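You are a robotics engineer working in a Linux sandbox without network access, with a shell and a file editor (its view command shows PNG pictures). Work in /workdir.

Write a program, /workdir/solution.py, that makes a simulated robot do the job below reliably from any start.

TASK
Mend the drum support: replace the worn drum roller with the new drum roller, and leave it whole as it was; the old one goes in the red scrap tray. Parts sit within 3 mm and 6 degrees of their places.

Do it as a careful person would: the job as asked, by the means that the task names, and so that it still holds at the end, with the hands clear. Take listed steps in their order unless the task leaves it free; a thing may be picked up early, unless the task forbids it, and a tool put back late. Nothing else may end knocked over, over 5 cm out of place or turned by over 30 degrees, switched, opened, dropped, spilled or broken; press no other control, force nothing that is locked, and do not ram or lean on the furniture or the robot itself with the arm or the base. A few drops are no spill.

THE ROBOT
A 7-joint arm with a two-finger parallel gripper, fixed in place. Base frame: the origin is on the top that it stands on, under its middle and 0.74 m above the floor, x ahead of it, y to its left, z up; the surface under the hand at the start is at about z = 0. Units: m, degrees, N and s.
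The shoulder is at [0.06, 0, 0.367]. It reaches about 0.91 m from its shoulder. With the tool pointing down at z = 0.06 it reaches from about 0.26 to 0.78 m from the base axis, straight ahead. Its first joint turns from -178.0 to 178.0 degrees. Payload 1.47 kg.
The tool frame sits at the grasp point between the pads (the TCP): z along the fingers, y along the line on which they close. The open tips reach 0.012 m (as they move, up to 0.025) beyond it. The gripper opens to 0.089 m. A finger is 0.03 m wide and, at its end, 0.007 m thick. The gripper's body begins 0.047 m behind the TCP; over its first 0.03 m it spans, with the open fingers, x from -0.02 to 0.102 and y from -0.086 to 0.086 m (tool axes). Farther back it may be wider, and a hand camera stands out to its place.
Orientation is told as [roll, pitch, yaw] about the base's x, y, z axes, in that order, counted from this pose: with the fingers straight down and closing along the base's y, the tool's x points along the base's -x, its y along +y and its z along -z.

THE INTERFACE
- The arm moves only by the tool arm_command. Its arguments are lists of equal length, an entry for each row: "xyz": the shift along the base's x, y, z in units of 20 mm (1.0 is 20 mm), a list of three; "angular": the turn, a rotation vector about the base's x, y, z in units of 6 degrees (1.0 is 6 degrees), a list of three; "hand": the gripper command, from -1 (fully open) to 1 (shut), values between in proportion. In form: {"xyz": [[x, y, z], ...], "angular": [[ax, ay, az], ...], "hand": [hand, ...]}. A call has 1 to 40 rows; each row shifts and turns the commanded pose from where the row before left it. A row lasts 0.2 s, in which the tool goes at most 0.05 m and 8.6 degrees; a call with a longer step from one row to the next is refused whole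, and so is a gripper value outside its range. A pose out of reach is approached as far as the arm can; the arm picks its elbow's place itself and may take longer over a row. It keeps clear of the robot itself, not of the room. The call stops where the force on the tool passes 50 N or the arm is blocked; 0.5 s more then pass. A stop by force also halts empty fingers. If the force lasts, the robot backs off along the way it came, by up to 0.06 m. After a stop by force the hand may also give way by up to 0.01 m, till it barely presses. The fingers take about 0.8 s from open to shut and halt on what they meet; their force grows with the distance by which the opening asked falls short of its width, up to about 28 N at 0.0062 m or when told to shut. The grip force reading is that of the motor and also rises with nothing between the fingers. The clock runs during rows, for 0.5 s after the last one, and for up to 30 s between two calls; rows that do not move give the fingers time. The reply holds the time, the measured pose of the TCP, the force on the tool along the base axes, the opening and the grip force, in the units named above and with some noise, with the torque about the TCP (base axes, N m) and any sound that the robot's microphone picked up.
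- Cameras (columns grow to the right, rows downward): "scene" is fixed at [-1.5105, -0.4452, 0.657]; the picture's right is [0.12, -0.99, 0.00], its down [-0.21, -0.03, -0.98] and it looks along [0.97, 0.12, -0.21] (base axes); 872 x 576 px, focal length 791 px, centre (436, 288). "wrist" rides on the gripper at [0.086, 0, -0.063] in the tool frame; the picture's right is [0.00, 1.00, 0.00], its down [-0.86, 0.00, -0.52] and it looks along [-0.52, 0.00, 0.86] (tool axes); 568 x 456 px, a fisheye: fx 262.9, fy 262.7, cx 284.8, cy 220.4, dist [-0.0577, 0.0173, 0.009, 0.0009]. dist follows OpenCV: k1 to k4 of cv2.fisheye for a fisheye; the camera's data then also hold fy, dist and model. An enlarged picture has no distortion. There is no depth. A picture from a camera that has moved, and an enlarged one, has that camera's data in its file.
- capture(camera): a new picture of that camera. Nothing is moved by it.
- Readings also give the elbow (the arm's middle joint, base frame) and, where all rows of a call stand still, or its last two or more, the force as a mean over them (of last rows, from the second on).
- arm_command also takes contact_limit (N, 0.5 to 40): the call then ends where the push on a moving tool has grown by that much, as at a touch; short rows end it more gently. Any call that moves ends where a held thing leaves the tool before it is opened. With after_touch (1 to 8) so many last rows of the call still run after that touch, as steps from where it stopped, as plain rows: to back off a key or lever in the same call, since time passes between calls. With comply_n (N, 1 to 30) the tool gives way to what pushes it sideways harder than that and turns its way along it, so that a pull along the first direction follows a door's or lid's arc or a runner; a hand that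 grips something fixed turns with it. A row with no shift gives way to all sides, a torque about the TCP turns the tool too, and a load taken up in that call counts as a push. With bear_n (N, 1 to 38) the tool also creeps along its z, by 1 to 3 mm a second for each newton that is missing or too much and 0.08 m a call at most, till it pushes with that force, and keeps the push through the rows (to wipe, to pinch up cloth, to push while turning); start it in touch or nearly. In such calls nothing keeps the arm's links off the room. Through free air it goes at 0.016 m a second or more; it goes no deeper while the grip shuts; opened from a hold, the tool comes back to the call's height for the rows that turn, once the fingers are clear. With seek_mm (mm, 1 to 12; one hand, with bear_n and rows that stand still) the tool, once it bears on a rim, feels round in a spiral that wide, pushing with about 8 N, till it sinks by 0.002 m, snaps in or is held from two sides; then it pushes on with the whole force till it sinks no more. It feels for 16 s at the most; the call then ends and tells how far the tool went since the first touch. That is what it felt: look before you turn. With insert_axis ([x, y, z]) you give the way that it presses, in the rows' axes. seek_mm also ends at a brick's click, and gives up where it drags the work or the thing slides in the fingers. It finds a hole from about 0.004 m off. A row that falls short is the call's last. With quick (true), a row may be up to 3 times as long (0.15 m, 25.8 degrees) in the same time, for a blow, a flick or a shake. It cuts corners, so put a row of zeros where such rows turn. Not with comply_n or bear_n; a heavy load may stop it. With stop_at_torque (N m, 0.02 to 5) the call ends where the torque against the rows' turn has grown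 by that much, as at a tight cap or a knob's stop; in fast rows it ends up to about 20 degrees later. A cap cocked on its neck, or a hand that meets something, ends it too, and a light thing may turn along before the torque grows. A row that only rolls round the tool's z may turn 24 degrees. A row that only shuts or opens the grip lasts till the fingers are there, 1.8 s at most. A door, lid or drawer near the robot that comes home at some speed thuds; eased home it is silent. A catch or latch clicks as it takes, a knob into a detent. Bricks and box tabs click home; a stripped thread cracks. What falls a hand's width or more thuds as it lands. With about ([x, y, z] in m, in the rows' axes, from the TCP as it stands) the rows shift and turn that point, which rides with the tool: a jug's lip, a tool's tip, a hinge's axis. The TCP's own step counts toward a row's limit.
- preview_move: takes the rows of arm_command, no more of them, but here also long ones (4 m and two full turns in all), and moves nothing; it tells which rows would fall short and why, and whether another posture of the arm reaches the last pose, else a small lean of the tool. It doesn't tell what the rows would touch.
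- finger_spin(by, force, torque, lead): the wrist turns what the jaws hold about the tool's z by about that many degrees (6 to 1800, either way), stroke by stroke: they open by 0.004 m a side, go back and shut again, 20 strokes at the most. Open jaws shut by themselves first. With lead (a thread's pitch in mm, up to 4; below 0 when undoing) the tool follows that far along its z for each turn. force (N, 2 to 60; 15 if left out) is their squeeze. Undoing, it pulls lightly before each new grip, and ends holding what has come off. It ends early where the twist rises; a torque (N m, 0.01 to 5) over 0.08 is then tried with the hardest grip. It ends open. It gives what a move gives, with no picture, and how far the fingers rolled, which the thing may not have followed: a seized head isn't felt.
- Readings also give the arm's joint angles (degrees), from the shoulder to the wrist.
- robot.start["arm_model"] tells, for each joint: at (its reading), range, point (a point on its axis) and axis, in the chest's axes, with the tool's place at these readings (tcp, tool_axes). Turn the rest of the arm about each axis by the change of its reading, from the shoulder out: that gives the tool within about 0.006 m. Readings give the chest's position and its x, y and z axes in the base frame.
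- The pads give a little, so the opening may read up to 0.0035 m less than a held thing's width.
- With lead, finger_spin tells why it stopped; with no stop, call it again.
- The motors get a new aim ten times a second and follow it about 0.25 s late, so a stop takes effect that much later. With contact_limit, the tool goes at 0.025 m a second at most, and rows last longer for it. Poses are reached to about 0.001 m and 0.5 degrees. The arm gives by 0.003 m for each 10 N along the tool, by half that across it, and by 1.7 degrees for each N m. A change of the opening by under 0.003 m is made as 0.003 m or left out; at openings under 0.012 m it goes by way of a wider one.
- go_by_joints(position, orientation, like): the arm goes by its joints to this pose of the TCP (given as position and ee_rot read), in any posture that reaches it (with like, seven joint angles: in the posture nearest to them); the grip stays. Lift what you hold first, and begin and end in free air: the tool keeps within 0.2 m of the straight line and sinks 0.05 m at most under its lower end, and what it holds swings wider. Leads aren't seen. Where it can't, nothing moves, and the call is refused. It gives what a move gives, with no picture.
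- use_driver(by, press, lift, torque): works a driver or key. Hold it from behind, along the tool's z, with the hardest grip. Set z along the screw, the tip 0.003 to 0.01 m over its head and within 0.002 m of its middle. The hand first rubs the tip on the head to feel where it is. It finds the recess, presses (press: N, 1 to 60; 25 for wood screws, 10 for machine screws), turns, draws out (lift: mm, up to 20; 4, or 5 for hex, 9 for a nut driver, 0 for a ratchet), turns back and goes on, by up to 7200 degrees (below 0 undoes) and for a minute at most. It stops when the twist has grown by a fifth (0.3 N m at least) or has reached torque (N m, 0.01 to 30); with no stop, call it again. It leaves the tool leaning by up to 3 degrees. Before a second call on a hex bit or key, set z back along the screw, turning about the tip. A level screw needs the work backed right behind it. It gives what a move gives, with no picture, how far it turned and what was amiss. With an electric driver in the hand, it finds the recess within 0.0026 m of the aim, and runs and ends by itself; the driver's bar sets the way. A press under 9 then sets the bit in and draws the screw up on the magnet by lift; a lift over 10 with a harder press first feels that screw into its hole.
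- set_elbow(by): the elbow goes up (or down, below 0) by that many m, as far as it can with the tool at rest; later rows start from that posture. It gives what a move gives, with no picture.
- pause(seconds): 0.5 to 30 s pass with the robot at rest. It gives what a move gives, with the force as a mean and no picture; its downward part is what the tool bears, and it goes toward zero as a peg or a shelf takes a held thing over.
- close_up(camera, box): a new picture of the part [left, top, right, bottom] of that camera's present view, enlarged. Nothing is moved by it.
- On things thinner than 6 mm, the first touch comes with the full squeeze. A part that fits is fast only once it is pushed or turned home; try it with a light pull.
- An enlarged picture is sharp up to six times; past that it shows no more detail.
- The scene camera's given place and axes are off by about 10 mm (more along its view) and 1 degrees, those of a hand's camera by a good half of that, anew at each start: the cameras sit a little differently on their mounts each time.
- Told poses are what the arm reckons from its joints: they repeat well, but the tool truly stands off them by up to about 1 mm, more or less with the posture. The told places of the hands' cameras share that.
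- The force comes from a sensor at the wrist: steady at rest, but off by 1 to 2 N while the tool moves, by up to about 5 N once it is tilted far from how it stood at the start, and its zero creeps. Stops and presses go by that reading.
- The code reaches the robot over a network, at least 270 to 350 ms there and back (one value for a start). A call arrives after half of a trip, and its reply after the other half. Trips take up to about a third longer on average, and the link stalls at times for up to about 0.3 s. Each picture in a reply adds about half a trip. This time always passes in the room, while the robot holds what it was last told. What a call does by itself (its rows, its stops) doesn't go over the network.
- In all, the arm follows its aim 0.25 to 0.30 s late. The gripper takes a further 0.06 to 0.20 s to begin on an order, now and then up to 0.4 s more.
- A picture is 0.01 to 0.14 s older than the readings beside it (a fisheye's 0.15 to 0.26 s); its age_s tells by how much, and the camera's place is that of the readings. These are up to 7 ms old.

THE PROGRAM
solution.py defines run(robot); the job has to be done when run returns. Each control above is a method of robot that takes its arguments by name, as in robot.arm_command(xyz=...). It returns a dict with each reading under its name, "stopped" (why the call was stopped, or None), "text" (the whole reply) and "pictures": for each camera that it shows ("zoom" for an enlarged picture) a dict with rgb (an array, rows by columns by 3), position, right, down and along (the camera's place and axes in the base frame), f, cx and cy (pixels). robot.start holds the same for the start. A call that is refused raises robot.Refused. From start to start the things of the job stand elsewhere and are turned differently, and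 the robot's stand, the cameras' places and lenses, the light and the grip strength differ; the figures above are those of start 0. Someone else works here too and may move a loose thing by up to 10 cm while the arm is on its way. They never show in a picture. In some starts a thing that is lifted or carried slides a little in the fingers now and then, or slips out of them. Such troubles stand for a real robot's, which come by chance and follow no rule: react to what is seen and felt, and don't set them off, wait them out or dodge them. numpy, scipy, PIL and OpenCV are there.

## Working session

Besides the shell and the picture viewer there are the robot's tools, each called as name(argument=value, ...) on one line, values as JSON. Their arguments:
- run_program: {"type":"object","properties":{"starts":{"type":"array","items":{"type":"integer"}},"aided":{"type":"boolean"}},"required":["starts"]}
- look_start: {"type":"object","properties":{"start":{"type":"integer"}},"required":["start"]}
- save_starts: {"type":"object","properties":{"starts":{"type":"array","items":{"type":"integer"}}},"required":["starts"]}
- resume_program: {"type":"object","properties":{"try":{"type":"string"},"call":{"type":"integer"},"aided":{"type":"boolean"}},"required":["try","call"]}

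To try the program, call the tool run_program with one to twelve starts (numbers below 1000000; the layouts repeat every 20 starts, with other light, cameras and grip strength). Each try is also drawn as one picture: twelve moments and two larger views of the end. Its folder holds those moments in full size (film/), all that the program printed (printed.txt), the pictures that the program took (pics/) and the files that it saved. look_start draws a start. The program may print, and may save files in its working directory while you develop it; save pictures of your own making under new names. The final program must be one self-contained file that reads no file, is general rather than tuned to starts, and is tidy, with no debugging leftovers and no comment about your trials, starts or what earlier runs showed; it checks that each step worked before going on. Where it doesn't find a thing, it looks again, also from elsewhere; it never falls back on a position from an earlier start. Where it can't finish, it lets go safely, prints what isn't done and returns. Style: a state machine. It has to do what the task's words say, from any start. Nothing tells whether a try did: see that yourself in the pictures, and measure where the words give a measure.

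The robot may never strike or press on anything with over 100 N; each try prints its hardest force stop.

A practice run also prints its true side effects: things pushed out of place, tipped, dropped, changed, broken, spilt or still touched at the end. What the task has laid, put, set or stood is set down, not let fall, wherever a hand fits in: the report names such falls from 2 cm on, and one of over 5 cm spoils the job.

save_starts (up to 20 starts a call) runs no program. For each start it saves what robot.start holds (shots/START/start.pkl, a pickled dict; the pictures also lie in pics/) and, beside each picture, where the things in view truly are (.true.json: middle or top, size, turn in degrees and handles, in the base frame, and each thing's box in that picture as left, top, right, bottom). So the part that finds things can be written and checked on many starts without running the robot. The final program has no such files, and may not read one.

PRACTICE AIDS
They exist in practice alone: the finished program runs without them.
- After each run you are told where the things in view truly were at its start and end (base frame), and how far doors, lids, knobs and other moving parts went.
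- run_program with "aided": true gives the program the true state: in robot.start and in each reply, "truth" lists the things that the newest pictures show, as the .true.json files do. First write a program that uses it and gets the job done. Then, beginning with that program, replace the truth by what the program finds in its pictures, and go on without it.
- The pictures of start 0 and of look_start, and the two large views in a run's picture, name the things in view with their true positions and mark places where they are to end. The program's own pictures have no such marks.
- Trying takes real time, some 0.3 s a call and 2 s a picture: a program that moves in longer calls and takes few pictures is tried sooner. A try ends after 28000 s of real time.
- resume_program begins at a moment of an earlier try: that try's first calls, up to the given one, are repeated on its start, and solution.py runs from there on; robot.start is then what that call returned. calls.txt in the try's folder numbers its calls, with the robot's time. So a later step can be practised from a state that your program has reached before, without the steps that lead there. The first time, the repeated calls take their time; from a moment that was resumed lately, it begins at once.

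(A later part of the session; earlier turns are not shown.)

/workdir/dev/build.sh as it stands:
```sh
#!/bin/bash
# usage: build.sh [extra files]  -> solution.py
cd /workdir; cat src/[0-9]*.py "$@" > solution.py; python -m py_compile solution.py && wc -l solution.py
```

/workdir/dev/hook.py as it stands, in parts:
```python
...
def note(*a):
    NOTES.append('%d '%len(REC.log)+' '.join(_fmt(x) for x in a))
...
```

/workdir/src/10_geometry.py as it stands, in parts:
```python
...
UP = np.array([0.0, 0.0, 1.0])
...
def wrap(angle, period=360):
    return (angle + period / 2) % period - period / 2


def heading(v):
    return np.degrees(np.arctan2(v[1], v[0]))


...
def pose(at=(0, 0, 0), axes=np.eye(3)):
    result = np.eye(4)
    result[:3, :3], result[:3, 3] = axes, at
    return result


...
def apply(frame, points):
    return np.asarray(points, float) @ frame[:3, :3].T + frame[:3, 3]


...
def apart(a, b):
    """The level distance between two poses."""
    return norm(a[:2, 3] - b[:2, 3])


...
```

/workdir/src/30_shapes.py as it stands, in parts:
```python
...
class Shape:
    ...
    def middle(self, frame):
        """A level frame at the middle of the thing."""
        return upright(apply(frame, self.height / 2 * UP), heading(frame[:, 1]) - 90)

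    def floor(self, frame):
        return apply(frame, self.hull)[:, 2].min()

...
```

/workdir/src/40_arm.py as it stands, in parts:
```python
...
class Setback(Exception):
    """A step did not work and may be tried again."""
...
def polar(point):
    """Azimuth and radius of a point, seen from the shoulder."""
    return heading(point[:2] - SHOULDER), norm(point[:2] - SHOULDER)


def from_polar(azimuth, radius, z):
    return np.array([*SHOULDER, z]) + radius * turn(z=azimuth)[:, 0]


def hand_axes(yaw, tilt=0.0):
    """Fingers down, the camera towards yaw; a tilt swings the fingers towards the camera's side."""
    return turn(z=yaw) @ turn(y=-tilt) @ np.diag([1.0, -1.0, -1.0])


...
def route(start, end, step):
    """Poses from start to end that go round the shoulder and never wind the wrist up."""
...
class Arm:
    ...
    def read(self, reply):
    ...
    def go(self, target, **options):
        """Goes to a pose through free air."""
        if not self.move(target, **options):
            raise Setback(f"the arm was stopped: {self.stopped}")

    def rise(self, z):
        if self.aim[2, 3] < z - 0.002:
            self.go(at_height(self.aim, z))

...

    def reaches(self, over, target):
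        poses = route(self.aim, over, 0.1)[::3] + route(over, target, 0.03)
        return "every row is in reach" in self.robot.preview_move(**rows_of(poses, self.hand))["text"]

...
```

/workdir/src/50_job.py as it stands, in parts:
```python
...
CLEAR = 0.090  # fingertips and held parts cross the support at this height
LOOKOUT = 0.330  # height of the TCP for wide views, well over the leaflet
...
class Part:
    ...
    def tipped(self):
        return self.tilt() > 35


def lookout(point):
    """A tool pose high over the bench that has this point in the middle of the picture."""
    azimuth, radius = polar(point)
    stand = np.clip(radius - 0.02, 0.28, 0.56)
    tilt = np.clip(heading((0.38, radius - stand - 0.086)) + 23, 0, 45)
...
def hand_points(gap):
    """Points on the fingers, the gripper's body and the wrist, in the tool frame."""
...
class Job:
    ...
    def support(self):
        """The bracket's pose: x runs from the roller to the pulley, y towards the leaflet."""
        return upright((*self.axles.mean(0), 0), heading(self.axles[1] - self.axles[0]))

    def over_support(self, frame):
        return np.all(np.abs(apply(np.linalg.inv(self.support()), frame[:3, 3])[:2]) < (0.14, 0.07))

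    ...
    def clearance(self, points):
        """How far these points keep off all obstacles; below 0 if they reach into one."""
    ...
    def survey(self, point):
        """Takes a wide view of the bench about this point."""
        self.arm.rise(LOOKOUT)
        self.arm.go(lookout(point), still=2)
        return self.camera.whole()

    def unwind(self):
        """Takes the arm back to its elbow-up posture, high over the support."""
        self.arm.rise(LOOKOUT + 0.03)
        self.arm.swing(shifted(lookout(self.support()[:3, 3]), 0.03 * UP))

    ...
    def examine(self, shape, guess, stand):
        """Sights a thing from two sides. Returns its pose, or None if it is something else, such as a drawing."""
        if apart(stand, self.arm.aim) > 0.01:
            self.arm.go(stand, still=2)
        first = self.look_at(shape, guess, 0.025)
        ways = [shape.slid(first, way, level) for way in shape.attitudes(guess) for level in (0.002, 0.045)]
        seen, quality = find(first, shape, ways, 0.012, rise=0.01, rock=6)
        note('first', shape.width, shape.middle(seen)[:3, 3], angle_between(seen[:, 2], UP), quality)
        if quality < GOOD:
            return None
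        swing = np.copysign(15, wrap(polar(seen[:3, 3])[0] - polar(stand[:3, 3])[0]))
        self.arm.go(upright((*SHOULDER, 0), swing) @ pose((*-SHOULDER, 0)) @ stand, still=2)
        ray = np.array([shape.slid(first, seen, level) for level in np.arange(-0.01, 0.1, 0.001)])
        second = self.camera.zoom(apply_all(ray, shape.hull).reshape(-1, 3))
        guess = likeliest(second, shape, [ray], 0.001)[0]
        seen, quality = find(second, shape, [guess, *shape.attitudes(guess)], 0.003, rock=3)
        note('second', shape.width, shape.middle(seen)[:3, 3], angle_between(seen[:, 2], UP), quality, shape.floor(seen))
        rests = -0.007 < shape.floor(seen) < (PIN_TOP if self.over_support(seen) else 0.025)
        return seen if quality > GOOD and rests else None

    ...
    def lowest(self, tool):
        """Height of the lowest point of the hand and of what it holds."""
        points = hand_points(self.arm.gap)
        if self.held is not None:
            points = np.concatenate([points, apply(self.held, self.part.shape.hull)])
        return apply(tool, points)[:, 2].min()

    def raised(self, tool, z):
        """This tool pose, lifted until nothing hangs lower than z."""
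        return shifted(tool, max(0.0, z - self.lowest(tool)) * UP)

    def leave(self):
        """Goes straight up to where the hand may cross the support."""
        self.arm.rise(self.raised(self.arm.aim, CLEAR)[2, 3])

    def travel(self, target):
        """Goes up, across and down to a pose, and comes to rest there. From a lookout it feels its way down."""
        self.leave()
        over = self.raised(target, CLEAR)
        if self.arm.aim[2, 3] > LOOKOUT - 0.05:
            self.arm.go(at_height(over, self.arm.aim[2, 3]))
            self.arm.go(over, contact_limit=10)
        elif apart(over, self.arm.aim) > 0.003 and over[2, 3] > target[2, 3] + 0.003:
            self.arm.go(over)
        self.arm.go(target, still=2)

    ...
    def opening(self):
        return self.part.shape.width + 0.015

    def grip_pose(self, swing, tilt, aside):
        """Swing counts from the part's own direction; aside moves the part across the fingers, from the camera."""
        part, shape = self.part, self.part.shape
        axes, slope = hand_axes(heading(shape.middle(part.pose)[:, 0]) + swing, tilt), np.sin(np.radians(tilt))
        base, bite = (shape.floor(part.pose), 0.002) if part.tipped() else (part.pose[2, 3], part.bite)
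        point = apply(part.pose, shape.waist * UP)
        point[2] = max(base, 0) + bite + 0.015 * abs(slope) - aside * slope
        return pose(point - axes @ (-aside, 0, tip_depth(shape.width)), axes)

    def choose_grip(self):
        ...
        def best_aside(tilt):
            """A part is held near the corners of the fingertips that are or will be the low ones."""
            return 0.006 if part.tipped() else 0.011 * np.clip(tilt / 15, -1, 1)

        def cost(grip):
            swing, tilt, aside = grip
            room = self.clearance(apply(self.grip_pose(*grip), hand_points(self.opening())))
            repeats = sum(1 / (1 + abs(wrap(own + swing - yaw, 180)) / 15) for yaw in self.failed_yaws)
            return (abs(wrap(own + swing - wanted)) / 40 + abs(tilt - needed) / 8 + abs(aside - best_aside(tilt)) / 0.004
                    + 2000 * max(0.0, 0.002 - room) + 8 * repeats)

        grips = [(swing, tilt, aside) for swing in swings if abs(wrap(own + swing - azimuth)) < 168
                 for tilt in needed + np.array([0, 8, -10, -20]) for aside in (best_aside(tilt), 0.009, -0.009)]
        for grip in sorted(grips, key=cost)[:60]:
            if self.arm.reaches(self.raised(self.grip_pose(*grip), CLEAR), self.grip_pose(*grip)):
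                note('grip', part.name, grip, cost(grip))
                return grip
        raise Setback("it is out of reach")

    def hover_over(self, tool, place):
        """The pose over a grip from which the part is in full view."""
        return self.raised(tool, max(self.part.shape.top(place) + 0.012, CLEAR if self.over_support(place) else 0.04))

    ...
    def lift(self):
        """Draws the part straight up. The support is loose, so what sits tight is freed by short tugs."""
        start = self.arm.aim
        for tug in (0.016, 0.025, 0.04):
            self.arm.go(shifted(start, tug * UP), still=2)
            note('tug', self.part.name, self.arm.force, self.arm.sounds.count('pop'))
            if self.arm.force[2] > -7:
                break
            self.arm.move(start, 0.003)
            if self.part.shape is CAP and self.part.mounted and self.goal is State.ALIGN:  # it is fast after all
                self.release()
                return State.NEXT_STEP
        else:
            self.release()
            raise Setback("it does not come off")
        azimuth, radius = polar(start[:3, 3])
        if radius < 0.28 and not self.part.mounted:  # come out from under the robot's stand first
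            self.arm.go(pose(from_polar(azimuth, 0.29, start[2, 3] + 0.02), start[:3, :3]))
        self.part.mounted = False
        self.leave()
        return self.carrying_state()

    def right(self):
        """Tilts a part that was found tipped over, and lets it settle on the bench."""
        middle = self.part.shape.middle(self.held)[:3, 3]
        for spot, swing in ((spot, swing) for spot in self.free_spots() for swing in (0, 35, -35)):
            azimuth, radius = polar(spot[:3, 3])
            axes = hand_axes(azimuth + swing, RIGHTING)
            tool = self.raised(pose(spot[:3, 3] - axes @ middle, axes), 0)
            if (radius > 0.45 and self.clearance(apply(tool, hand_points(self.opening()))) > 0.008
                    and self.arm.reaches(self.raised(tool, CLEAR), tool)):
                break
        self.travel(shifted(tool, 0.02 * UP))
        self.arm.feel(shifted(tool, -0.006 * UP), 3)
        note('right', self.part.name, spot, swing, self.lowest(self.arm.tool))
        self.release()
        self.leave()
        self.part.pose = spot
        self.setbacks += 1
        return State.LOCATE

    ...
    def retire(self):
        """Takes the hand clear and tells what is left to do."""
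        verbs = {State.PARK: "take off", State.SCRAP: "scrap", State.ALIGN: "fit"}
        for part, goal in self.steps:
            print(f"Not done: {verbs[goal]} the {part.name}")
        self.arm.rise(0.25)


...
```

```bash
cd /workdir && python - <<'E'
def sub(path,old,new):
    s=open(path).read(); assert s.count(old)==1,(old,s.count(old)); open(path,'w').write(s.replace(old,new))
J='src/50_job.py'; A='src/40_arm.py'
sub(A,'''    def reaches(self, over, target):
        poses = route(self.aim, over, 0.1)[::3] + route(over, target, 0.03)
''','''    def reaches(self, *stations):
        """Whether the arm can go through these poses from where it is."""
        poses = route(self.aim, stations[0], 0.1)[::3]
        for start, end in zip(stations, stations[1:]):
            poses += route(start, end, 0.03)
''')
sub(J,'''    def leave(self):
        """Goes straight up to where the hand may cross the support."""
        self.arm.rise(self.raised(self.arm.aim, CLEAR)[2, 3])
''','''    def overhead(self, tool):
        """The pose at crossing height over this one; farther out where the robot's stand is in the way."""
        over = self.raised(tool, CLEAR)
        azimuth, radius = polar(over[:3, 3])
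        if radius < 0.28 and self.lowest(tool) < CLEAR - 0.01 and not self.over_support(tool):
            over[:3, 3] = from_polar(azimuth, 0.28, over[2, 3])
        return over

    def leave(self, z=0.0):
        """Goes up to where the hand may cross the support, and on to this height."""
        over = self.overhead(self.arm.aim)
        if apart(over, self.arm.aim) > 0.003:
            self.arm.rise(self.raised(self.arm.aim, 0.02 if self.held is not None else 0.035)[2, 3])
            self.arm.go(over)
        self.arm.rise(max(over[2, 3], z))
''')
sub(J,'''        over = self.raised(target, CLEAR)
        if self.arm.aim''','''        over = self.overhead(target)
        if self.arm.aim''')
sub(J,'''        self.arm.rise(LOOKOUT)
''','''        self.leave(LOOKOUT)
''')
sub(J,'''        self.arm.rise(LOOKOUT + 0.03)
''','''        self.leave(LOOKOUT + 0.03)
''')
sub(J,'''        self.arm.rise(0.25)
''','''        self.leave(0.25)
''')
sub(J,'''        azimuth, radius = polar(start[:3, 3])
        if radius < 0.28 and not self.part.mounted:  # come out from under the robot's stand first
            self.arm.go(pose(from_polar(azimuth, 0.29, start[2, 3] + 0.02), start[:3, :3]))
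''','')
sub(J,'self.arm.reaches(self.raised(tool, CLEAR), tool)','self.arm.reaches(self.overhead(tool), tool)')
sub(J,'''        axes, slope = hand_axes(heading(shape.middle(part.pose)[:, 0]) + swing, tilt), np.sin(np.radians(tilt))
        base, bite = (shape.floor(part.pose), 0.002) if part.tipped() else (part.pose[2, 3], part.bite)
        point = apply(part.pose, shape.waist * UP)
        point[2] = max(base, 0) + bite + 0.015 * abs(slope) - aside * slope
''','''        axes = hand_axes(heading(shape.middle(part.pose)[:, 0]) + swing, tilt)
        point = apply(part.pose, shape.waist * UP)
        point[2] = max(shape.floor(part.pose) if part.tipped() else part.pose[2, 3], 0) + part.grip_level(tilt, aside)
''')
sub(J,'''        return self.tilt() > 35
''','''        return self.tilt() > 35

    def grip_level(self, tilt, aside):
        """How high over the underside a tilted hand's fingertips end at the middle of the part."""
        slope = np.sin(np.radians(tilt))
        return (0.002 if self.tipped() else self.bite) + 0.015 * abs(slope) - aside * slope
''')
s=open(J).read()
a=s.index('        def cost(grip):'); b=s.index('        raise Setback("it is out of reach")')
s=s[:a]+'''        def cost(swing, tilt, aside):
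            room = self.clearance(apply(self.grip_pose(swing, tilt, aside), hand_points(self.opening())))
            repeats = sum(1 / (1 + abs(wrap(own + swing - yaw, 180)) / 15) for yaw in self.failed_yaws)
            return (abs(wrap(own + swing - wanted)) / 40 + abs(tilt - needed) / 8 + 8 * repeats
                    + abs(aside - best_aside(tilt)) / 0.004 + 2000 * max(0.0, 0.002 - room))

        costs = {(swing, tilt, aside): cost(swing, tilt, aside)
                 for swing in swings if abs(wrap(own + swing - azimuth)) < 168
                 for tilt in needed + np.array([0, 8, -10, -20])
                 for aside in (best_aside(tilt), 0, 0.009, -0.009, 0.012)
                 if part.grip_level(tilt, aside) < part.shape.height - 0.0045}
        for _ in range(min(len(costs), 60)):
            grip = min(costs, key=costs.get)
            tool = self.grip_pose(*grip)
            if self.arm.reaches(self.overhead(tool), self.hover_over(tool, part.pose), tool):
                note('grip', part.name, grip, costs[grip])
                return grip
            costs = {other: value + (other[1:] == grip[1:]) for other, value in costs.items() if other != grip}
'''+s[b:]
open(J,'w').write(s)
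sub(J,'''        rests = -0.007 < shape''','''        rests = -0.006 - shape.width / 20 < shape''')
E
dev/build.sh dev/hook.py; sed -n '/def travel/,/def holding_at/p' src/50_job.py
```

```text
1352 solution.py
    def travel(self, target):
        """Goes up, across and down to a pose, and comes to rest there. From a lookout it feels its way down."""
        self.leave()
        over = self.overhead(target)
        if self.arm.aim[2, 3] > LOOKOUT - 0.05:
            self.arm.go(at_height(over, self.arm.aim[2, 3]))
            self.arm.go(over, contact_limit=10)
        elif apart(over, self.arm.aim) > 0.003 and over[2, 3] > target[2, 3] + 0.003:
            self.arm.go(over)
        self.arm.go(target, still=2)

    def holding_at(self, place):
```

```bash
cd /workdir && wc -l src/*.py solution.py && cat dev/build.sh && cat src/10_geometry.py src/20_view.py
```

```text
   113 src/10_geometry.py
   108 src/20_view.py
   236 src/30_shapes.py
   145 src/40_arm.py
   710 src/50_job.py
  1352 solution.py
  2664 total
#!/bin/bash
# usage: build.sh [extra files]  -> solution.py
cd /workdir; cat src/[0-9]*.py "$@" > solution.py; python -m py_compile solution.py && wc -l solution.py
import itertools
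from collections import deque
from dataclasses import dataclass
from enum import Enum, auto

import cv2
import numpy as np
from scipy.optimize import least_squares
from scipy.spatial.transform import Rotation

# ---------------------------------------------------------------- geometry
# Lengths are in metres and angles in degrees. A pose is a 4 x 4 matrix.

UP = np.array([0.0, 0.0, 1.0])
DOWNWARD = np.diag([-1.0, 1.0, -1.0])


def norm(v):
    return np.linalg.norm(v, axis=-1)


def unit(v):
    return v / (norm(v)[..., None] + 1e-12)


def wrap(angle, period=360):
    return (angle + period / 2) % period - period / 2


def heading(v):
    return np.degrees(np.arctan2(v[1], v[0]))


def turn(x=0.0, y=0.0, z=0.0):
    return Rotation.from_rotvec([x, y, z], degrees=True).as_matrix()


def pose(at=(0, 0, 0), axes=np.eye(3)):
    result = np.eye(4)
    result[:3, :3], result[:3, 3] = axes, at
    return result


def upright(at, yaw):
    return pose(at, turn(z=yaw))


def shifted(start, by):
    return pose(by) @ start


def at_height(start, z):
    return shifted(start, (z - start[2, 3]) * UP)


def apply(frame, points):
    return np.asarray(points, float) @ frame[:3, :3].T + frame[:3, 3]


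def apply_all(frames, points):
    return points @ frames[:, :3, :3].transpose(0, 2, 1) + frames[:, None, :3, 3]


def spread(half, step):
    """Values from -half to half."""
    return np.arange(-round(half / step), round(half / step) + 1) * step


def poses_around(centre, x=(0,), y=(0,), z=(0,), pitch=(0,), yaw=(0,)):
    """Every combination of these shifts and turns, taken along the axes of a pose."""
    grid = np.stack(np.meshgrid(x, y, z, pitch, yaw), -1).reshape(-1, 5)
    poses = np.tile(np.eye(4), (len(grid), 1, 1))
    poses[:, :3, 3] = grid[:, :3]
    poses[:, :3, :3] = Rotation.from_euler("yz", grid[:, 3:], degrees=True).as_matrix()
    return centre @ poses


def apart(a, b):
    """The level distance between two poses."""
    return norm(a[:2, 3] - b[:2, 3])


def angle_between(a, b):
    return np.degrees(np.arccos(np.clip(a[:3] @ b[:3], -1, 1)))


# An edge model is an array of (point, tangent) pairs.

def ring(radius, z, at=(0, 0), count=48):
    angles = np.arange(count) * 2 * np.pi / count
    c, s = np.cos(angles), np.sin(angles)
    points = np.column_stack([at[0] + radius * c, at[1] + radius * s, np.full(count, z)])
    return np.stack([points, np.column_stack([-s, c, 0 * c])], 1)


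def rings(*profile, count=32):
    return np.concatenate([ring(radius, z, count=count) for radius, z in profile])


def line(start, end, spacing=0.004):
    start, end = np.array(start, float), np.array(end, float)
    count = max(1, int(norm(end - start) / spacing))
    points = start + ((np.arange(count) + 0.5) / count)[:, None] * (end - start)
    return np.stack([points, np.tile(unit(end - start), (count, 1))], 1)


def oblong(half_x, half_y, z, at=(0, 0), spacing=0.004):
    corners = [(at[0] + i * half_x, at[1] + j * half_y, z) for i, j in ((1, 1), (-1, 1), (-1, -1), (1, -1))]
    return np.concatenate([line(corners[k - 1], corners[k], spacing) for k in range(4)])


def placed(frame, edges):
    return np.stack([apply(frame, edges[:, 0]), edges[:, 1] @ frame[:3, :3].T], 1)


# ---------------------------------------------------------------- pictures

class View:
    """A picture of the wrist camera, with the camera's place corrected by its mount error."""

    def __init__(self, picture, tool, mount):
        self.picture, self.tool = picture, tool
        self.rgb = cv2.GaussianBlur(picture["rgb"].astype(np.float32), (0, 0), 0.8)
        self.centre = np.array([picture["cx"], picture["cy"]])
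        self.focal = np.array([picture["f"], picture.get("fy", picture["f"])])
        self.dist = picture.get("dist")
        self.grains = {}
        self.remount(mount)

    def remount(self, mount):
        """Mount: a shift and a rotation vector, both along the tool's axes."""
        told = np.column_stack([self.picture[name] for name in ("right", "down", "along")])
        self.mount = mount
        self.axes = turn(*self.tool[:3, :3] @ mount[3:]) @ told
        self.origin = self.picture["position"] + self.tool[:3, :3] @ mount[:3]

    def bend(self, angle):
        return angle * np.polyval([*self.dist[::-1], 1.0], angle ** 2)

    def project(self, points):
        v = (np.asarray(points, float) - self.origin) @ self.axes
        if self.dist is None:
            return self.centre + self.focal * v[..., :2] / np.maximum(v[..., 2:], 1e-4)
        angle = np.arctan2(norm(v[..., :2])[..., None], v[..., 2:])
        return self.centre + self.focal * unit(v[..., :2]) * self.bend(angle)

    def on_level(self, pixels, z):
        q = (np.asarray(pixels, float) - self.centre) / self.focal
        off, angles = norm(q)[..., None], np.linspace(0, 1.5, 600)
        angle = np.arctan(off) if self.dist is None else np.interp(off, self.bend(angles), angles)
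        rays = np.concatenate([unit(q) * np.sin(angle), np.cos(angle)], -1) @ self.axes.T
        return self.origin + rays * (z - self.origin[2]) / np.minimum(rays[..., 2:], -1e-3)

    def scale(self, points):
        """Pixels per metre at these points."""
        return self.focal[0] / norm(points - self.origin)

    def colours(self, pixels):
        grid = np.atleast_3d(pixels.T).T.astype(np.float32)
        found = cv2.remap(self.rgb, grid[..., 0], grid[..., 1], cv2.INTER_LINEAR, borderMode=cv2.BORDER_REPLICATE)
        return found.reshape(*pixels.shape[:-1], 3)

    def shows(self, pixels, margin=3):
        return np.all((pixels > margin) & (pixels < np.array(self.rgb.shape[1::-1]) - 1 - margin), -1)

    def nearest_edges(self, edges, reach):
        """For each model edge: the picture's edge within reach, its normal and its weight."""
        pixels = self.project(edges[:, 0])
        along = unit(self.project(edges[:, 0] + 1e-4 * edges[:, 1]) - pixels)
        across = along[:, ::-1] * [1, -1]
        width = max(2.5, reach * np.median(self.scale(edges[:, 0])))
        steps = np.arange(-np.ceil(width) - 1, np.ceil(width) + 1.1, 0.5)
        probes = pixels[:, None] + steps[:, None] * across[:, None]
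        shade = np.sqrt(10 + sum(self.colours(probes + k * along[:, None]) for k in (-1.5, 0, 1.5)) / 3)
        slope = norm(shade[:, 2:] - shade[:, :-2])
        before, middle, after, steps = slope[:, :-2], slope[:, 1:-1], slope[:, 2:], steps[2:-2]
        peaks = middle * ((middle >= before) & (middle >= after))
        best = np.arange(len(pixels)), np.argmax(peaks * np.exp(-0.5 * (steps / width) ** 2), 1)
        curve = np.minimum(before[best] - 2 * middle[best] + after[best], -1e-6)
        offset = steps[best[1]] + 0.25 * np.clip((before[best] - after[best]) / curve, -2, 2)
        weight = np.clip(peaks[best] / 0.5, 0, 1) * self.shows(pixels, width + 2)
        return pixels + offset[:, None] * across, across, weight

    def grain(self, blur):
        """Strength and doubled direction of the edges after a blur of so many pixels, as complex numbers."""
        if blur not in self.grains:
            shade = cv2.GaussianBlur(np.sqrt(10 + self.rgb), (0, 0), blur)
            slope = blur / 8 * (cv2.Sobel(shade, -1, 1, 0) + 1j * cv2.Sobel(shade, -1, 0, 1))
            self.grains[blur] = np.sum(slope ** 2, -1) / (np.sum(np.abs(slope) ** 2, -1) + 0.2)
        return self.grains[blur]

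    def edge_support(self, edges, poses, step):
        """For poses about one step apart: how well the picture's edges run along the model's."""
        grain = self.grain(max(1.0, round(1.2 * step * self.scale(poses[len(poses) // 2, :3, 3])) / 2))
        support = []
        for batch in np.array_split(poses, 1 + len(poses) // 4000):
            pixels = self.project(apply_all(batch, edges[:, 0]))
            along = unit(self.project(apply_all(batch, edges[:, 0] + 1e-4 * edges[:, 1])) - pixels) @ [1, 1j]
            shown = self.shows(pixels)
            at = np.rint(pixels * shown[..., None]).astype(int)
            support.append(np.mean(-(grain[at[..., 1], at[..., 0]] * along.conj() ** 2).real * shown, 1))
        return np.concatenate(support)

    def colour_support(self, colour, spots, poses):
        """For each pose: the share of the spots that show this colour."""
        pixels = self.project(apply_all(poses, spots))
        shown = self.shows(pixels)
        at = np.rint(pixels * shown[..., None]).astype(int)
        return np.mean((colour(*self.rgb[at[..., 1], at[..., 0]].T + 4).T > 1) & shown, 1)

    def patches(self, colour, width, z):
        """Where patches of this colour and of about this width lie, if they are at height z."""
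        strength, found = colour(*self.rgb.T + 4).T, []
        for least in (1.0, 1.1, 1.25):
            mask = cv2.morphologyEx((strength > least).astype(np.uint8), cv2.MORPH_OPEN, np.ones((3, 3)))
            _, _, stats, middles = cv2.connectedComponentsWithStats(mask)
            for area, place in zip(stats[1:, cv2.CC_STAT_AREA], self.on_level(middles[1:], z)):
                size = np.sqrt(area * 4 / np.pi) / self.scale(place) / width
                if 0.55 < size < 1.7 and norm(place) < 1.1 and all(norm(place - old) > width for old in found):
                    found.append(place)
        return found
```

```bash
cd /workdir && cat src/30_shapes.py
```

```text
# ---------------------------------------------------------------- the things and how to find them

PLATE_TOP, STEP_TOP, PIN_TOP = 0.012, 0.052, 0.074
AXLES = (-0.075, 0.075)  # along the bracket: the roller's axle, then the pulley's
ROLLER_SEAT, SPACER_SEAT, BAR_SEAT, CAP_SEAT = 0.016, 0.040, 0.052, 0.0625
TRAY_FLOOR, TRAY_RIM = 0.004, 0.030


# A colour test gives more than 1 where a pixel has that colour.

def blue(r, g, b):
    return np.minimum(b / (1.12 * r), b / (1.1 * g))


def orange(r, g, b):
    return np.minimum(r / (1.55 * g), g / (1.15 * b))


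def red(r, g, b):
    return np.minimum(r / (1.6 * g), 1.4 * b / g)


def black(r, g, b):
    return np.minimum.reduce([400 / (r + g + b), 1.27 * (b + 50) / (r + 50), 1.2 * r / g])


def brown(r, g, b):
    return np.minimum((r + 50) / (1.27 * (b + 50)), r / (1.12 * g))


class Shape:
    """The look of a thing from above, in a frame at the middle of its underside."""

    def __init__(self, size, marks, period=0, colour=None, spots=None):
        self.length, self.width, self.height = size
        self.marks = marks
        self.period = period  # the turn after which it looks the same; 0 if it is round
        self.colour, self.spots = colour, spots  # a colour test, and where that colour shows
        self.hull = np.array(list(itertools.product((-0.5, 0.5), (-0.5, 0.5), (0, 1)))) * size
        self.waist = self.height / 2  # the height at which the fingers bear on it
        self.rests = (0,)  # the tilts at which it can lie

    def look(self, view, frame):
        """The edges and the coloured spots that show in this view."""
        return self.marks, self.spots

    def middle(self, frame):
        """A level frame at the middle of the thing."""
        return upright(apply(frame, self.height / 2 * UP), heading(frame[:, 1]) - 90)

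    def floor(self, frame):
        return apply(frame, self.hull)[:, 2].min()

    def top(self, frame):
        return apply(frame, self.hull)[:, 2].max()

    def around(self, frame, **ranges):
        middle = self.middle(frame)
        return poses_around(middle, **ranges) @ np.linalg.inv(middle) @ frame

    def attitudes(self, frame, step=15):
        """All the ways in which the thing may lie about the middle of this pose."""
        yaws = {0: [0], 90: range(-90, 90, step), 180: [0]}
        return [self.middle(frame) @ pose(axes=turn(z=yaw) @ turn(y=tilt)) @ pose(-self.height / 2 * UP)
                for tilt in self.rests for yaw in yaws.get(tilt, range(0, 360, step))]

    def slid(self, view, frame, level):
        """This pose, moved along the line of sight until the thing rests on that level."""
        ray = self.middle(frame)[:3, 3] - view.origin
        return shifted(frame, ray * (level - self.floor(frame)) / ray[2])


class Round(Shape):
    """A solid of revolution, given by (radius, height) pairs. It can be seen from any side.

    Its spots lie just under the surface, so that those seen at a glancing angle count as hidden.
    """

    def __init__(self, profile, marks, colour, spots, rests):
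        self.profile = np.array(profile)
        radius, height = self.profile.max(0)
        super().__init__((2 * radius, 2 * radius, height), marks, 0, colour, spots[:, 0])
        self.rims = rings(*profile, count=60)
        self.hull, self.rests = self.rims[::5, 0], rests
        self.waist = np.mean([z for r, z in profile if r == radius])

    def clear(self, points, eye, sense=1):
        """For each point: whether the way to the eye (or away from it) does not lead through the solid."""
        probes = points[:, None] + sense * np.geomspace(0.0007, self.width, 14)[:, None] * unit(eye - points)[:, None]
        radii = np.interp(probes[..., 2], *self.profile.T[::-1], 0, 0)
        return np.all(norm(probes[..., :2]) > radii - 0.00003, 1)

    def look(self, view, frame):
        eye = apply(np.linalg.inv(frame), view.origin)
        edges, spacing = [self.rims], self.width / 20
        for (r0, z0), (r1, z1) in zip(self.profile, self.profile[1:]):
            cosine = (r0 + (r1 - r0) * (eye[2] - z0) / (z1 - z0)) / (norm(eye[:2]) + 1e-9)
            for sign in (-1, 1) if abs(cosine) < 1 else ():
                out = turn(z=heading(eye) + sign * np.degrees(np.arccos(cosine)))[:, 0]
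                edges.append(line(r0 * out + z0 * UP, r1 * out + z1 * UP, spacing))
        edges = np.concatenate(edges)
        outline = edges[self.clear(edges[:, 0], eye) & self.clear(edges[:, 0], eye, -1)]
        edges = np.concatenate([outline, self.marks[self.clear(self.marks[:, 0], eye)]])
        # Foreshortened edges are thinned out, so that they do not outweigh the others.
        seen = norm(np.cross(edges[:, 1], unit(edges[:, 0] - eye)))
        edges = edges[np.diff(np.cumsum(seen).astype(int), prepend=0) > 0]
        return edges, self.spots[self.clear(self.spots, eye)]


def roller(colour):
    faces = rings(*((radius, 0.012 + side * half) for side in (-1, 1)
                    for radius, half in ((0.0207, 0.0107), (0.011, 0.012), (0.0065, 0.012))))
    return Round([(0.011, 0), (0.011, 0.0009), (0.029, 0.001), (0.029, 0.023), (0.011, 0.0231), (0.011, 0.024)],
                 faces, colour, rings((0.025, 0.0013), (0.0287, 0.012), (0.025, 0.0227), count=12), (0, 90))


CAP = Round([(0.011, 0), (0.011, 0.0105), (0.01295, 0.014), (0.01295, 0.0186), (0.0119, 0.020)], rings((0.00425, 0)),
            blue, rings((0.008, 0.0003), (0.0107, 0.005), (0.0126, 0.016), (0.008, 0.0197), count=12), (0, 79, 180))
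SPACER = Round([(0.012, 0), (0.012, 0.011)], rings((0.0065, 0), (0.0065, 0.011)),
               orange, rings((0.0095, 0.0003), (0.0117, 0.0055), (0.0095, 0.0107), count=12), (0, 90))
WORN_ROLLER, NEW_ROLLER = roller(brown), roller(black)
BAR = Shape((0.190, 0.028, 0.010), np.concatenate([oblong(0.095, 0.0139, 0.0097, spacing=0.005),
                                                   *(ring(0.0046, 0.010, (x, 0), 20) for x in AXLES)]), 180)
PIN = Shape((0.012, 0.012, PIN_TOP), rings((0.0025, PIN_TOP), (0.00395, PIN_TOP - 0.0015)))
TRAY = Shape((0.14, 0.14, TRAY_RIM), oblong(0.0695, 0.0695, TRAY_RIM - 0.001, spacing=0.01), 90,
             red, oblong(0.058, 0.058, TRAY_RIM, spacing=0.023)[:, 0])
BRACKET = Shape((0.25, 0.10, PIN_TOP), np.concatenate([
    oblong(0.1245, 0.0495, PLATE_TOP, spacing=0.007), oblong(0.040, 0.007, PLATE_TOP, (0, -0.034)),
    ring(0.027, 0.038, (AXLES[1], 0), 24)]), 360)


def likeliest(view, shape, groups, step, count=1):
    """The likeliest poses out of several groups. Within a group they look alike and lie about one step apart."""
    found = []
    for poses in groups:
        edges, spots = shape.look(view, poses[len(poses) // 2])
        score = view.edge_support(edges[::1 + len(edges) // 70], poses, step)
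        if shape.colour:
            score += 0.6 * view.colour_support(shape.colour, spots, poses)
        for _ in range(count):
            found.append((score.max(), poses[np.argmax(score)]))
            score[norm(poses[:, :3, 3] - found[-1][1][:3, 3]) < 0.6 * shape.width] = -1
    return [frame for _, frame in sorted(found, key=lambda pair: -pair[0])[:count]]


def fit(view, shape, guess, slack, reach=0.002):
    """Lays the shape's edges on the picture's. Slack: the likely error of the guess along and about its level axes.

    Returns the pose and its quality: the share of edges matched, lessened where the colour is wrong.
    """
    def moved(u):
        change = u * slack
        return middle @ pose(change[:3], turn(*change[3:])) @ inner

    def misses(u):
        return np.sum((view.project(apply(moved(u), edges[:, 0])) - targets) * normals, 1)

    def residuals(u):
        scaled = misses(u) / np.maximum(reach * scale / 4, 0.4)
        return np.concatenate([weights * np.sign(scaled) * np.sqrt(np.log1p(scaled ** 2)), u / 2])

    middle, u = shape.middle(guess), np.zeros(6)
    inner = np.linalg.inv(middle) @ guess
    for reach in np.geomspace(max(reach, 0.0006), 0.0006, 3):
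        edges, spots = shape.look(view, moved(u))
        in_room = placed(moved(u), edges)
        targets, normals, weights = view.nearest_edges(in_room, reach)
        scale = view.scale(in_room[:, 0])
        u = least_squares(residuals, u, max_nfev=20).x
    shown = view.shows(targets, 12)
    quality = np.sum(weights * (np.abs(misses(u)) < np.maximum(0.0003 * scale, 0.8))) / max(shown.sum(), len(edges) / 2)
    if shape.colour:
        quality *= np.interp(view.colour_support(shape.colour, spots, moved(u)[None])[0], (0.1, 0.35), (0, 1))
    return moved(u), quality


def find(view, shape, guesses, span, step=0.0015, rise=0.001, rock=0):
    """Finds a thing within span of one of the guesses, about rise off its level and rock off its tilt."""
    yaws = spread(6, np.degrees(2 * step / shape.length)) if shape.period else (0,)
    groups = [shape.around(guess, x=spread(span, step), y=spread(span, step), yaw=yaws) for guess in guesses]
    slack = np.array([max(2 * step, rise)] * 2 + [rise, rock, rock, max(rock, 3 if shape.period else 0)])
    starts = likeliest(view, shape, groups, step, min(len(guesses), 6))
    return max((fit(view, shape, start, slack, 1.3 * step) for start in starts), key=lambda found: found[1])


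class Camera:
    """The wrist camera."""

    def __init__(self, robot, arm):
        self.robot, self.arm = robot, arm
        self.first = View(robot.start["pictures"]["wrist"], arm.tool, np.zeros(6))

    def place_in_tool(self):
        return apply(np.linalg.inv(self.first.tool), self.first.origin)

    def whole(self):
        return View(self.robot.capture(camera="wrist")["pictures"]["wrist"], self.arm.tool, self.first.mount)

    def zoom(self, points, margin=0.01):
        """An enlarged picture that holds these points."""
        pixels = self.first.project(apply(self.first.tool @ np.linalg.inv(self.arm.tool), points))
        limits = np.array(self.first.rgb.shape[1::-1])
        half = np.max(np.ptp(pixels, axis=0)) / 2 + margin * self.first.focal[0] / self.range_to(points)
        half = np.clip(half, 48, 150)
        middle = np.clip((pixels.min(0) + pixels.max(0)) / 2, half, limits - half)
        reply = self.robot.close_up(camera="wrist", box=[*(middle - half).tolist(), *(middle + half).tolist()])
        return View(reply["pictures"]["zoom"], self.arm.tool, self.first.mount)

    def range_to(self, points):
        return norm(np.mean(points, 0) - apply(self.arm.tool, self.place_in_tool()))

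    def calibrate(self, sightings, axles):
        """Finds the mount error from sightings (view, axle, the cap's pose) of both caps from several sides.

        Returns the level places of the two axles and the typical error that is left.
        """
        seen = []
        for view, axle, cap in sightings:
            head = apply(cap, (0, 0, 0.018))
            seen.append((view, axle, view.project(head), norm(head - view.origin)))

        def residuals(x):
            errors = [*x[:3] / 0.006, *x[3:6] / 0.7, (norm(x[6:8] - x[8:10]) - np.ptp(AXLES)) / 0.0003]
            for view, axle, pixel, distance in seen:
                view.remount(x[:6])
                head = np.array([*x[6 + 2 * axle:8 + 2 * axle], CAP_SEAT + 0.018])
                errors += [*(view.project(head) - pixel) / view.scale(head) / 0.0003,
                           (norm(head - view.origin) / distance - 1) / 0.02]
            return errors

        start = np.concatenate([self.first.mount, np.ravel(axles)])
        x = least_squares(residuals, start, x_scale=[0.001] * 3 + [0.1] * 3 + [0.001] * 4, loss="soft_l1").x
        self.first.remount(x[:6])
        return x[6:].reshape(2, 2), 0.0003 * np.sqrt(np.mean(np.square(residuals(x)[7:])))
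```

```bash
cd /workdir && cat src/40_arm.py
```

```text
# ---------------------------------------------------------------- the arm

SHOULDER = np.array([0.06, 0.0])
FULL_GAP = 0.0887


class Setback(Exception):
    """A step did not work and may be tried again."""


class Slipped(Setback):
    """The held part has left the fingers."""


def polar(point):
    """Azimuth and radius of a point, seen from the shoulder."""
    return heading(point[:2] - SHOULDER), norm(point[:2] - SHOULDER)


def from_polar(azimuth, radius, z):
    return np.array([*SHOULDER, z]) + radius * turn(z=azimuth)[:, 0]


def hand_axes(yaw, tilt=0.0):
    """Fingers down, the camera towards yaw; a tilt swings the fingers towards the camera's side."""
    return turn(z=yaw) @ turn(y=-tilt) @ np.diag([1.0, -1.0, -1.0])


def tip_depth(gap):
    """How far the fingertips reach beyond the TCP at this opening."""
    return np.sqrt(0.055 ** 2 - (gap / 2 - 0.0089) ** 2) - 0.030


def route(start, end, step):
    """Poses from start to end that go round the shoulder and never wind the wrist up."""
    def split(frame):
        azimuth, radius = polar(frame[:3, 3])
        yaw = heading(frame[:3, 1]) + 90
        rest = Rotation.from_matrix(hand_axes(yaw).T @ frame[:3, :3]).as_rotvec(degrees=True)
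        return np.array([azimuth, radius, frame[2, 3], azimuth + wrap(yaw - azimuth), *rest])

    first, change = split(start), split(end) - split(start)
    length = norm([np.radians(change[0]) * (first[1] + max(change[1], 0)), *change[1:3]])
    count = int(max(1, np.ceil(length / step), np.ceil(norm(change[3:]) / 7)))
    stages = first + np.linspace(0, 1, count + 1)[:, None] * change
    return [pose(from_polar(*stage[:3]), hand_axes(stage[3]) @ turn(*stage[4:])) for stage in stages]


def rows_of(poses, hand):
    pairs = list(zip(poses, poses[1:]))
    turns = [Rotation.from_matrix(b[:3, :3] @ a[:3, :3].T).as_rotvec(degrees=True) for a, b in pairs]
    return {"xyz": [((b - a)[:3, 3] / 0.02).tolist() for a, b in pairs],
            "angular": [(angles / 6).tolist() for angles in turns], "hand": [hand] * len(pairs)}


class Arm:
    """Moves the tool and keeps its latest readings."""

    def __init__(self, robot):
        self.robot = robot
        self.held_width = None
        self.sounds = ""
        self.read(robot.start)
        self.aim = self.tool
        self.hand = float(np.clip(1 - 2 * self.gap / FULL_GAP, -1, 1))

    def read(self, reply):
        axes = Rotation.from_euler("xyz", reply["ee_rot"], degrees=True).as_matrix() @ DOWNWARD
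        self.tool = pose(reply["position"], axes)
        self.force = np.array(reply["wrist_force"], float)
        self.gap = reply["finger_gap"]
        self.twisted = max(abs(reply["joint angles"][2]), abs(reply["joint angles"][4])) > 70
        self.sounds += str(reply.get("heard", ""))
        self.stopped = reply.get("stopped")

    def check_hold(self):
        if self.held_width and (self.gap < 0.5 * self.held_width or "left" in (self.stopped or "")):
            self.held_width = None
            raise Slipped("it slipped out of the fingers")

    def follow(self, poses, **options):
        """One call along these poses. The next starts from the measured pose, unless the tool is loaded."""
        before = self.force
        self.read(self.robot.arm_command(**rows_of(poses, self.hand), **options))
        loaded = max(norm(self.force), norm(before)) > 2.5 and norm((self.tool - poses[-1])[:3, 3]) < 0.03
        self.aim = poses[-1] if loaded and not self.stopped and "bear_n" not in options else self.tool
        self.check_hold()

    def move(self, target, step=0.035, still=0, **options):
        """Goes to a pose; tells whether it got there without a stop."""
        poses = route(self.aim, target, step) + [target] * still
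        for first in range(0, len(poses) - 1, 40):
            self.follow(poses[first:first + 41], **options)
            if self.stopped:
                return False
        return True

    def go(self, target, **options):
        """Goes to a pose through free air."""
        if not self.move(target, **options):
            raise Setback(f"the arm was stopped: {self.stopped}")

    def rise(self, z):
        if self.aim[2, 3] < z - 0.002:
            self.go(at_height(self.aim, z))

    def feel(self, target, force, step=0.002):
        """Goes slowly towards a pose; tells whether it touched something."""
        return not self.move(target, step, contact_limit=force)

    def wiggle(self):
        """Bears down lightly and feels round in a small spiral; tells whether the tool sank."""
        start = self.tool
        for k in range(16):
            target = at_height(shifted(start, (0.0005 + 0.00012 * k) * turn(z=70 * k)[:, 0]), self.aim[2, 3])
            self.follow(route(self.aim, target, 0.0007) + [target], bear_n=5, insert_axis=[0, 0, -1])
            if start[2, 3] - self.tool[2, 3] > 0.0025:
                return True
            if self.stopped or norm(self.force[:2]) > 6:
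                break
        return False

    def swing(self, target):
        """Goes to a pose high above the bench and takes an elbow-up posture there."""
        azimuth = polar(target[:3, 3])[0]
        like = [azimuth, 0, 0, 110, 0, 70, wrap(azimuth - heading(target[:3, 1]) - 90)]
        angles = Rotation.from_matrix(target[:3, :3] @ DOWNWARD).as_euler("xyz", degrees=True)
        self.read(self.robot.go_by_joints(position=target[:3, 3].tolist(), orientation=angles.tolist(),
                                          like=[float(angle) for angle in like]))
        self.aim = self.tool
        self.check_hold()

    def reaches(self, *stations):
        """Whether the arm can go through these poses from where it is."""
        poses = route(self.aim, stations[0], 0.1)[::3]
        for start, end in zip(stations, stations[1:]):
            poses += route(start, end, 0.03)
        return "every row is in reach" in self.robot.preview_move(**rows_of(poses, self.hand))["text"]

    def set_gap(self, gap):
        self.held_width = None
        self.hand = float(np.clip(1 - 2 * gap / FULL_GAP, -1, 1))
        self.read(self.robot.arm_command(**rows_of([self.aim] * 2, self.hand)))
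```

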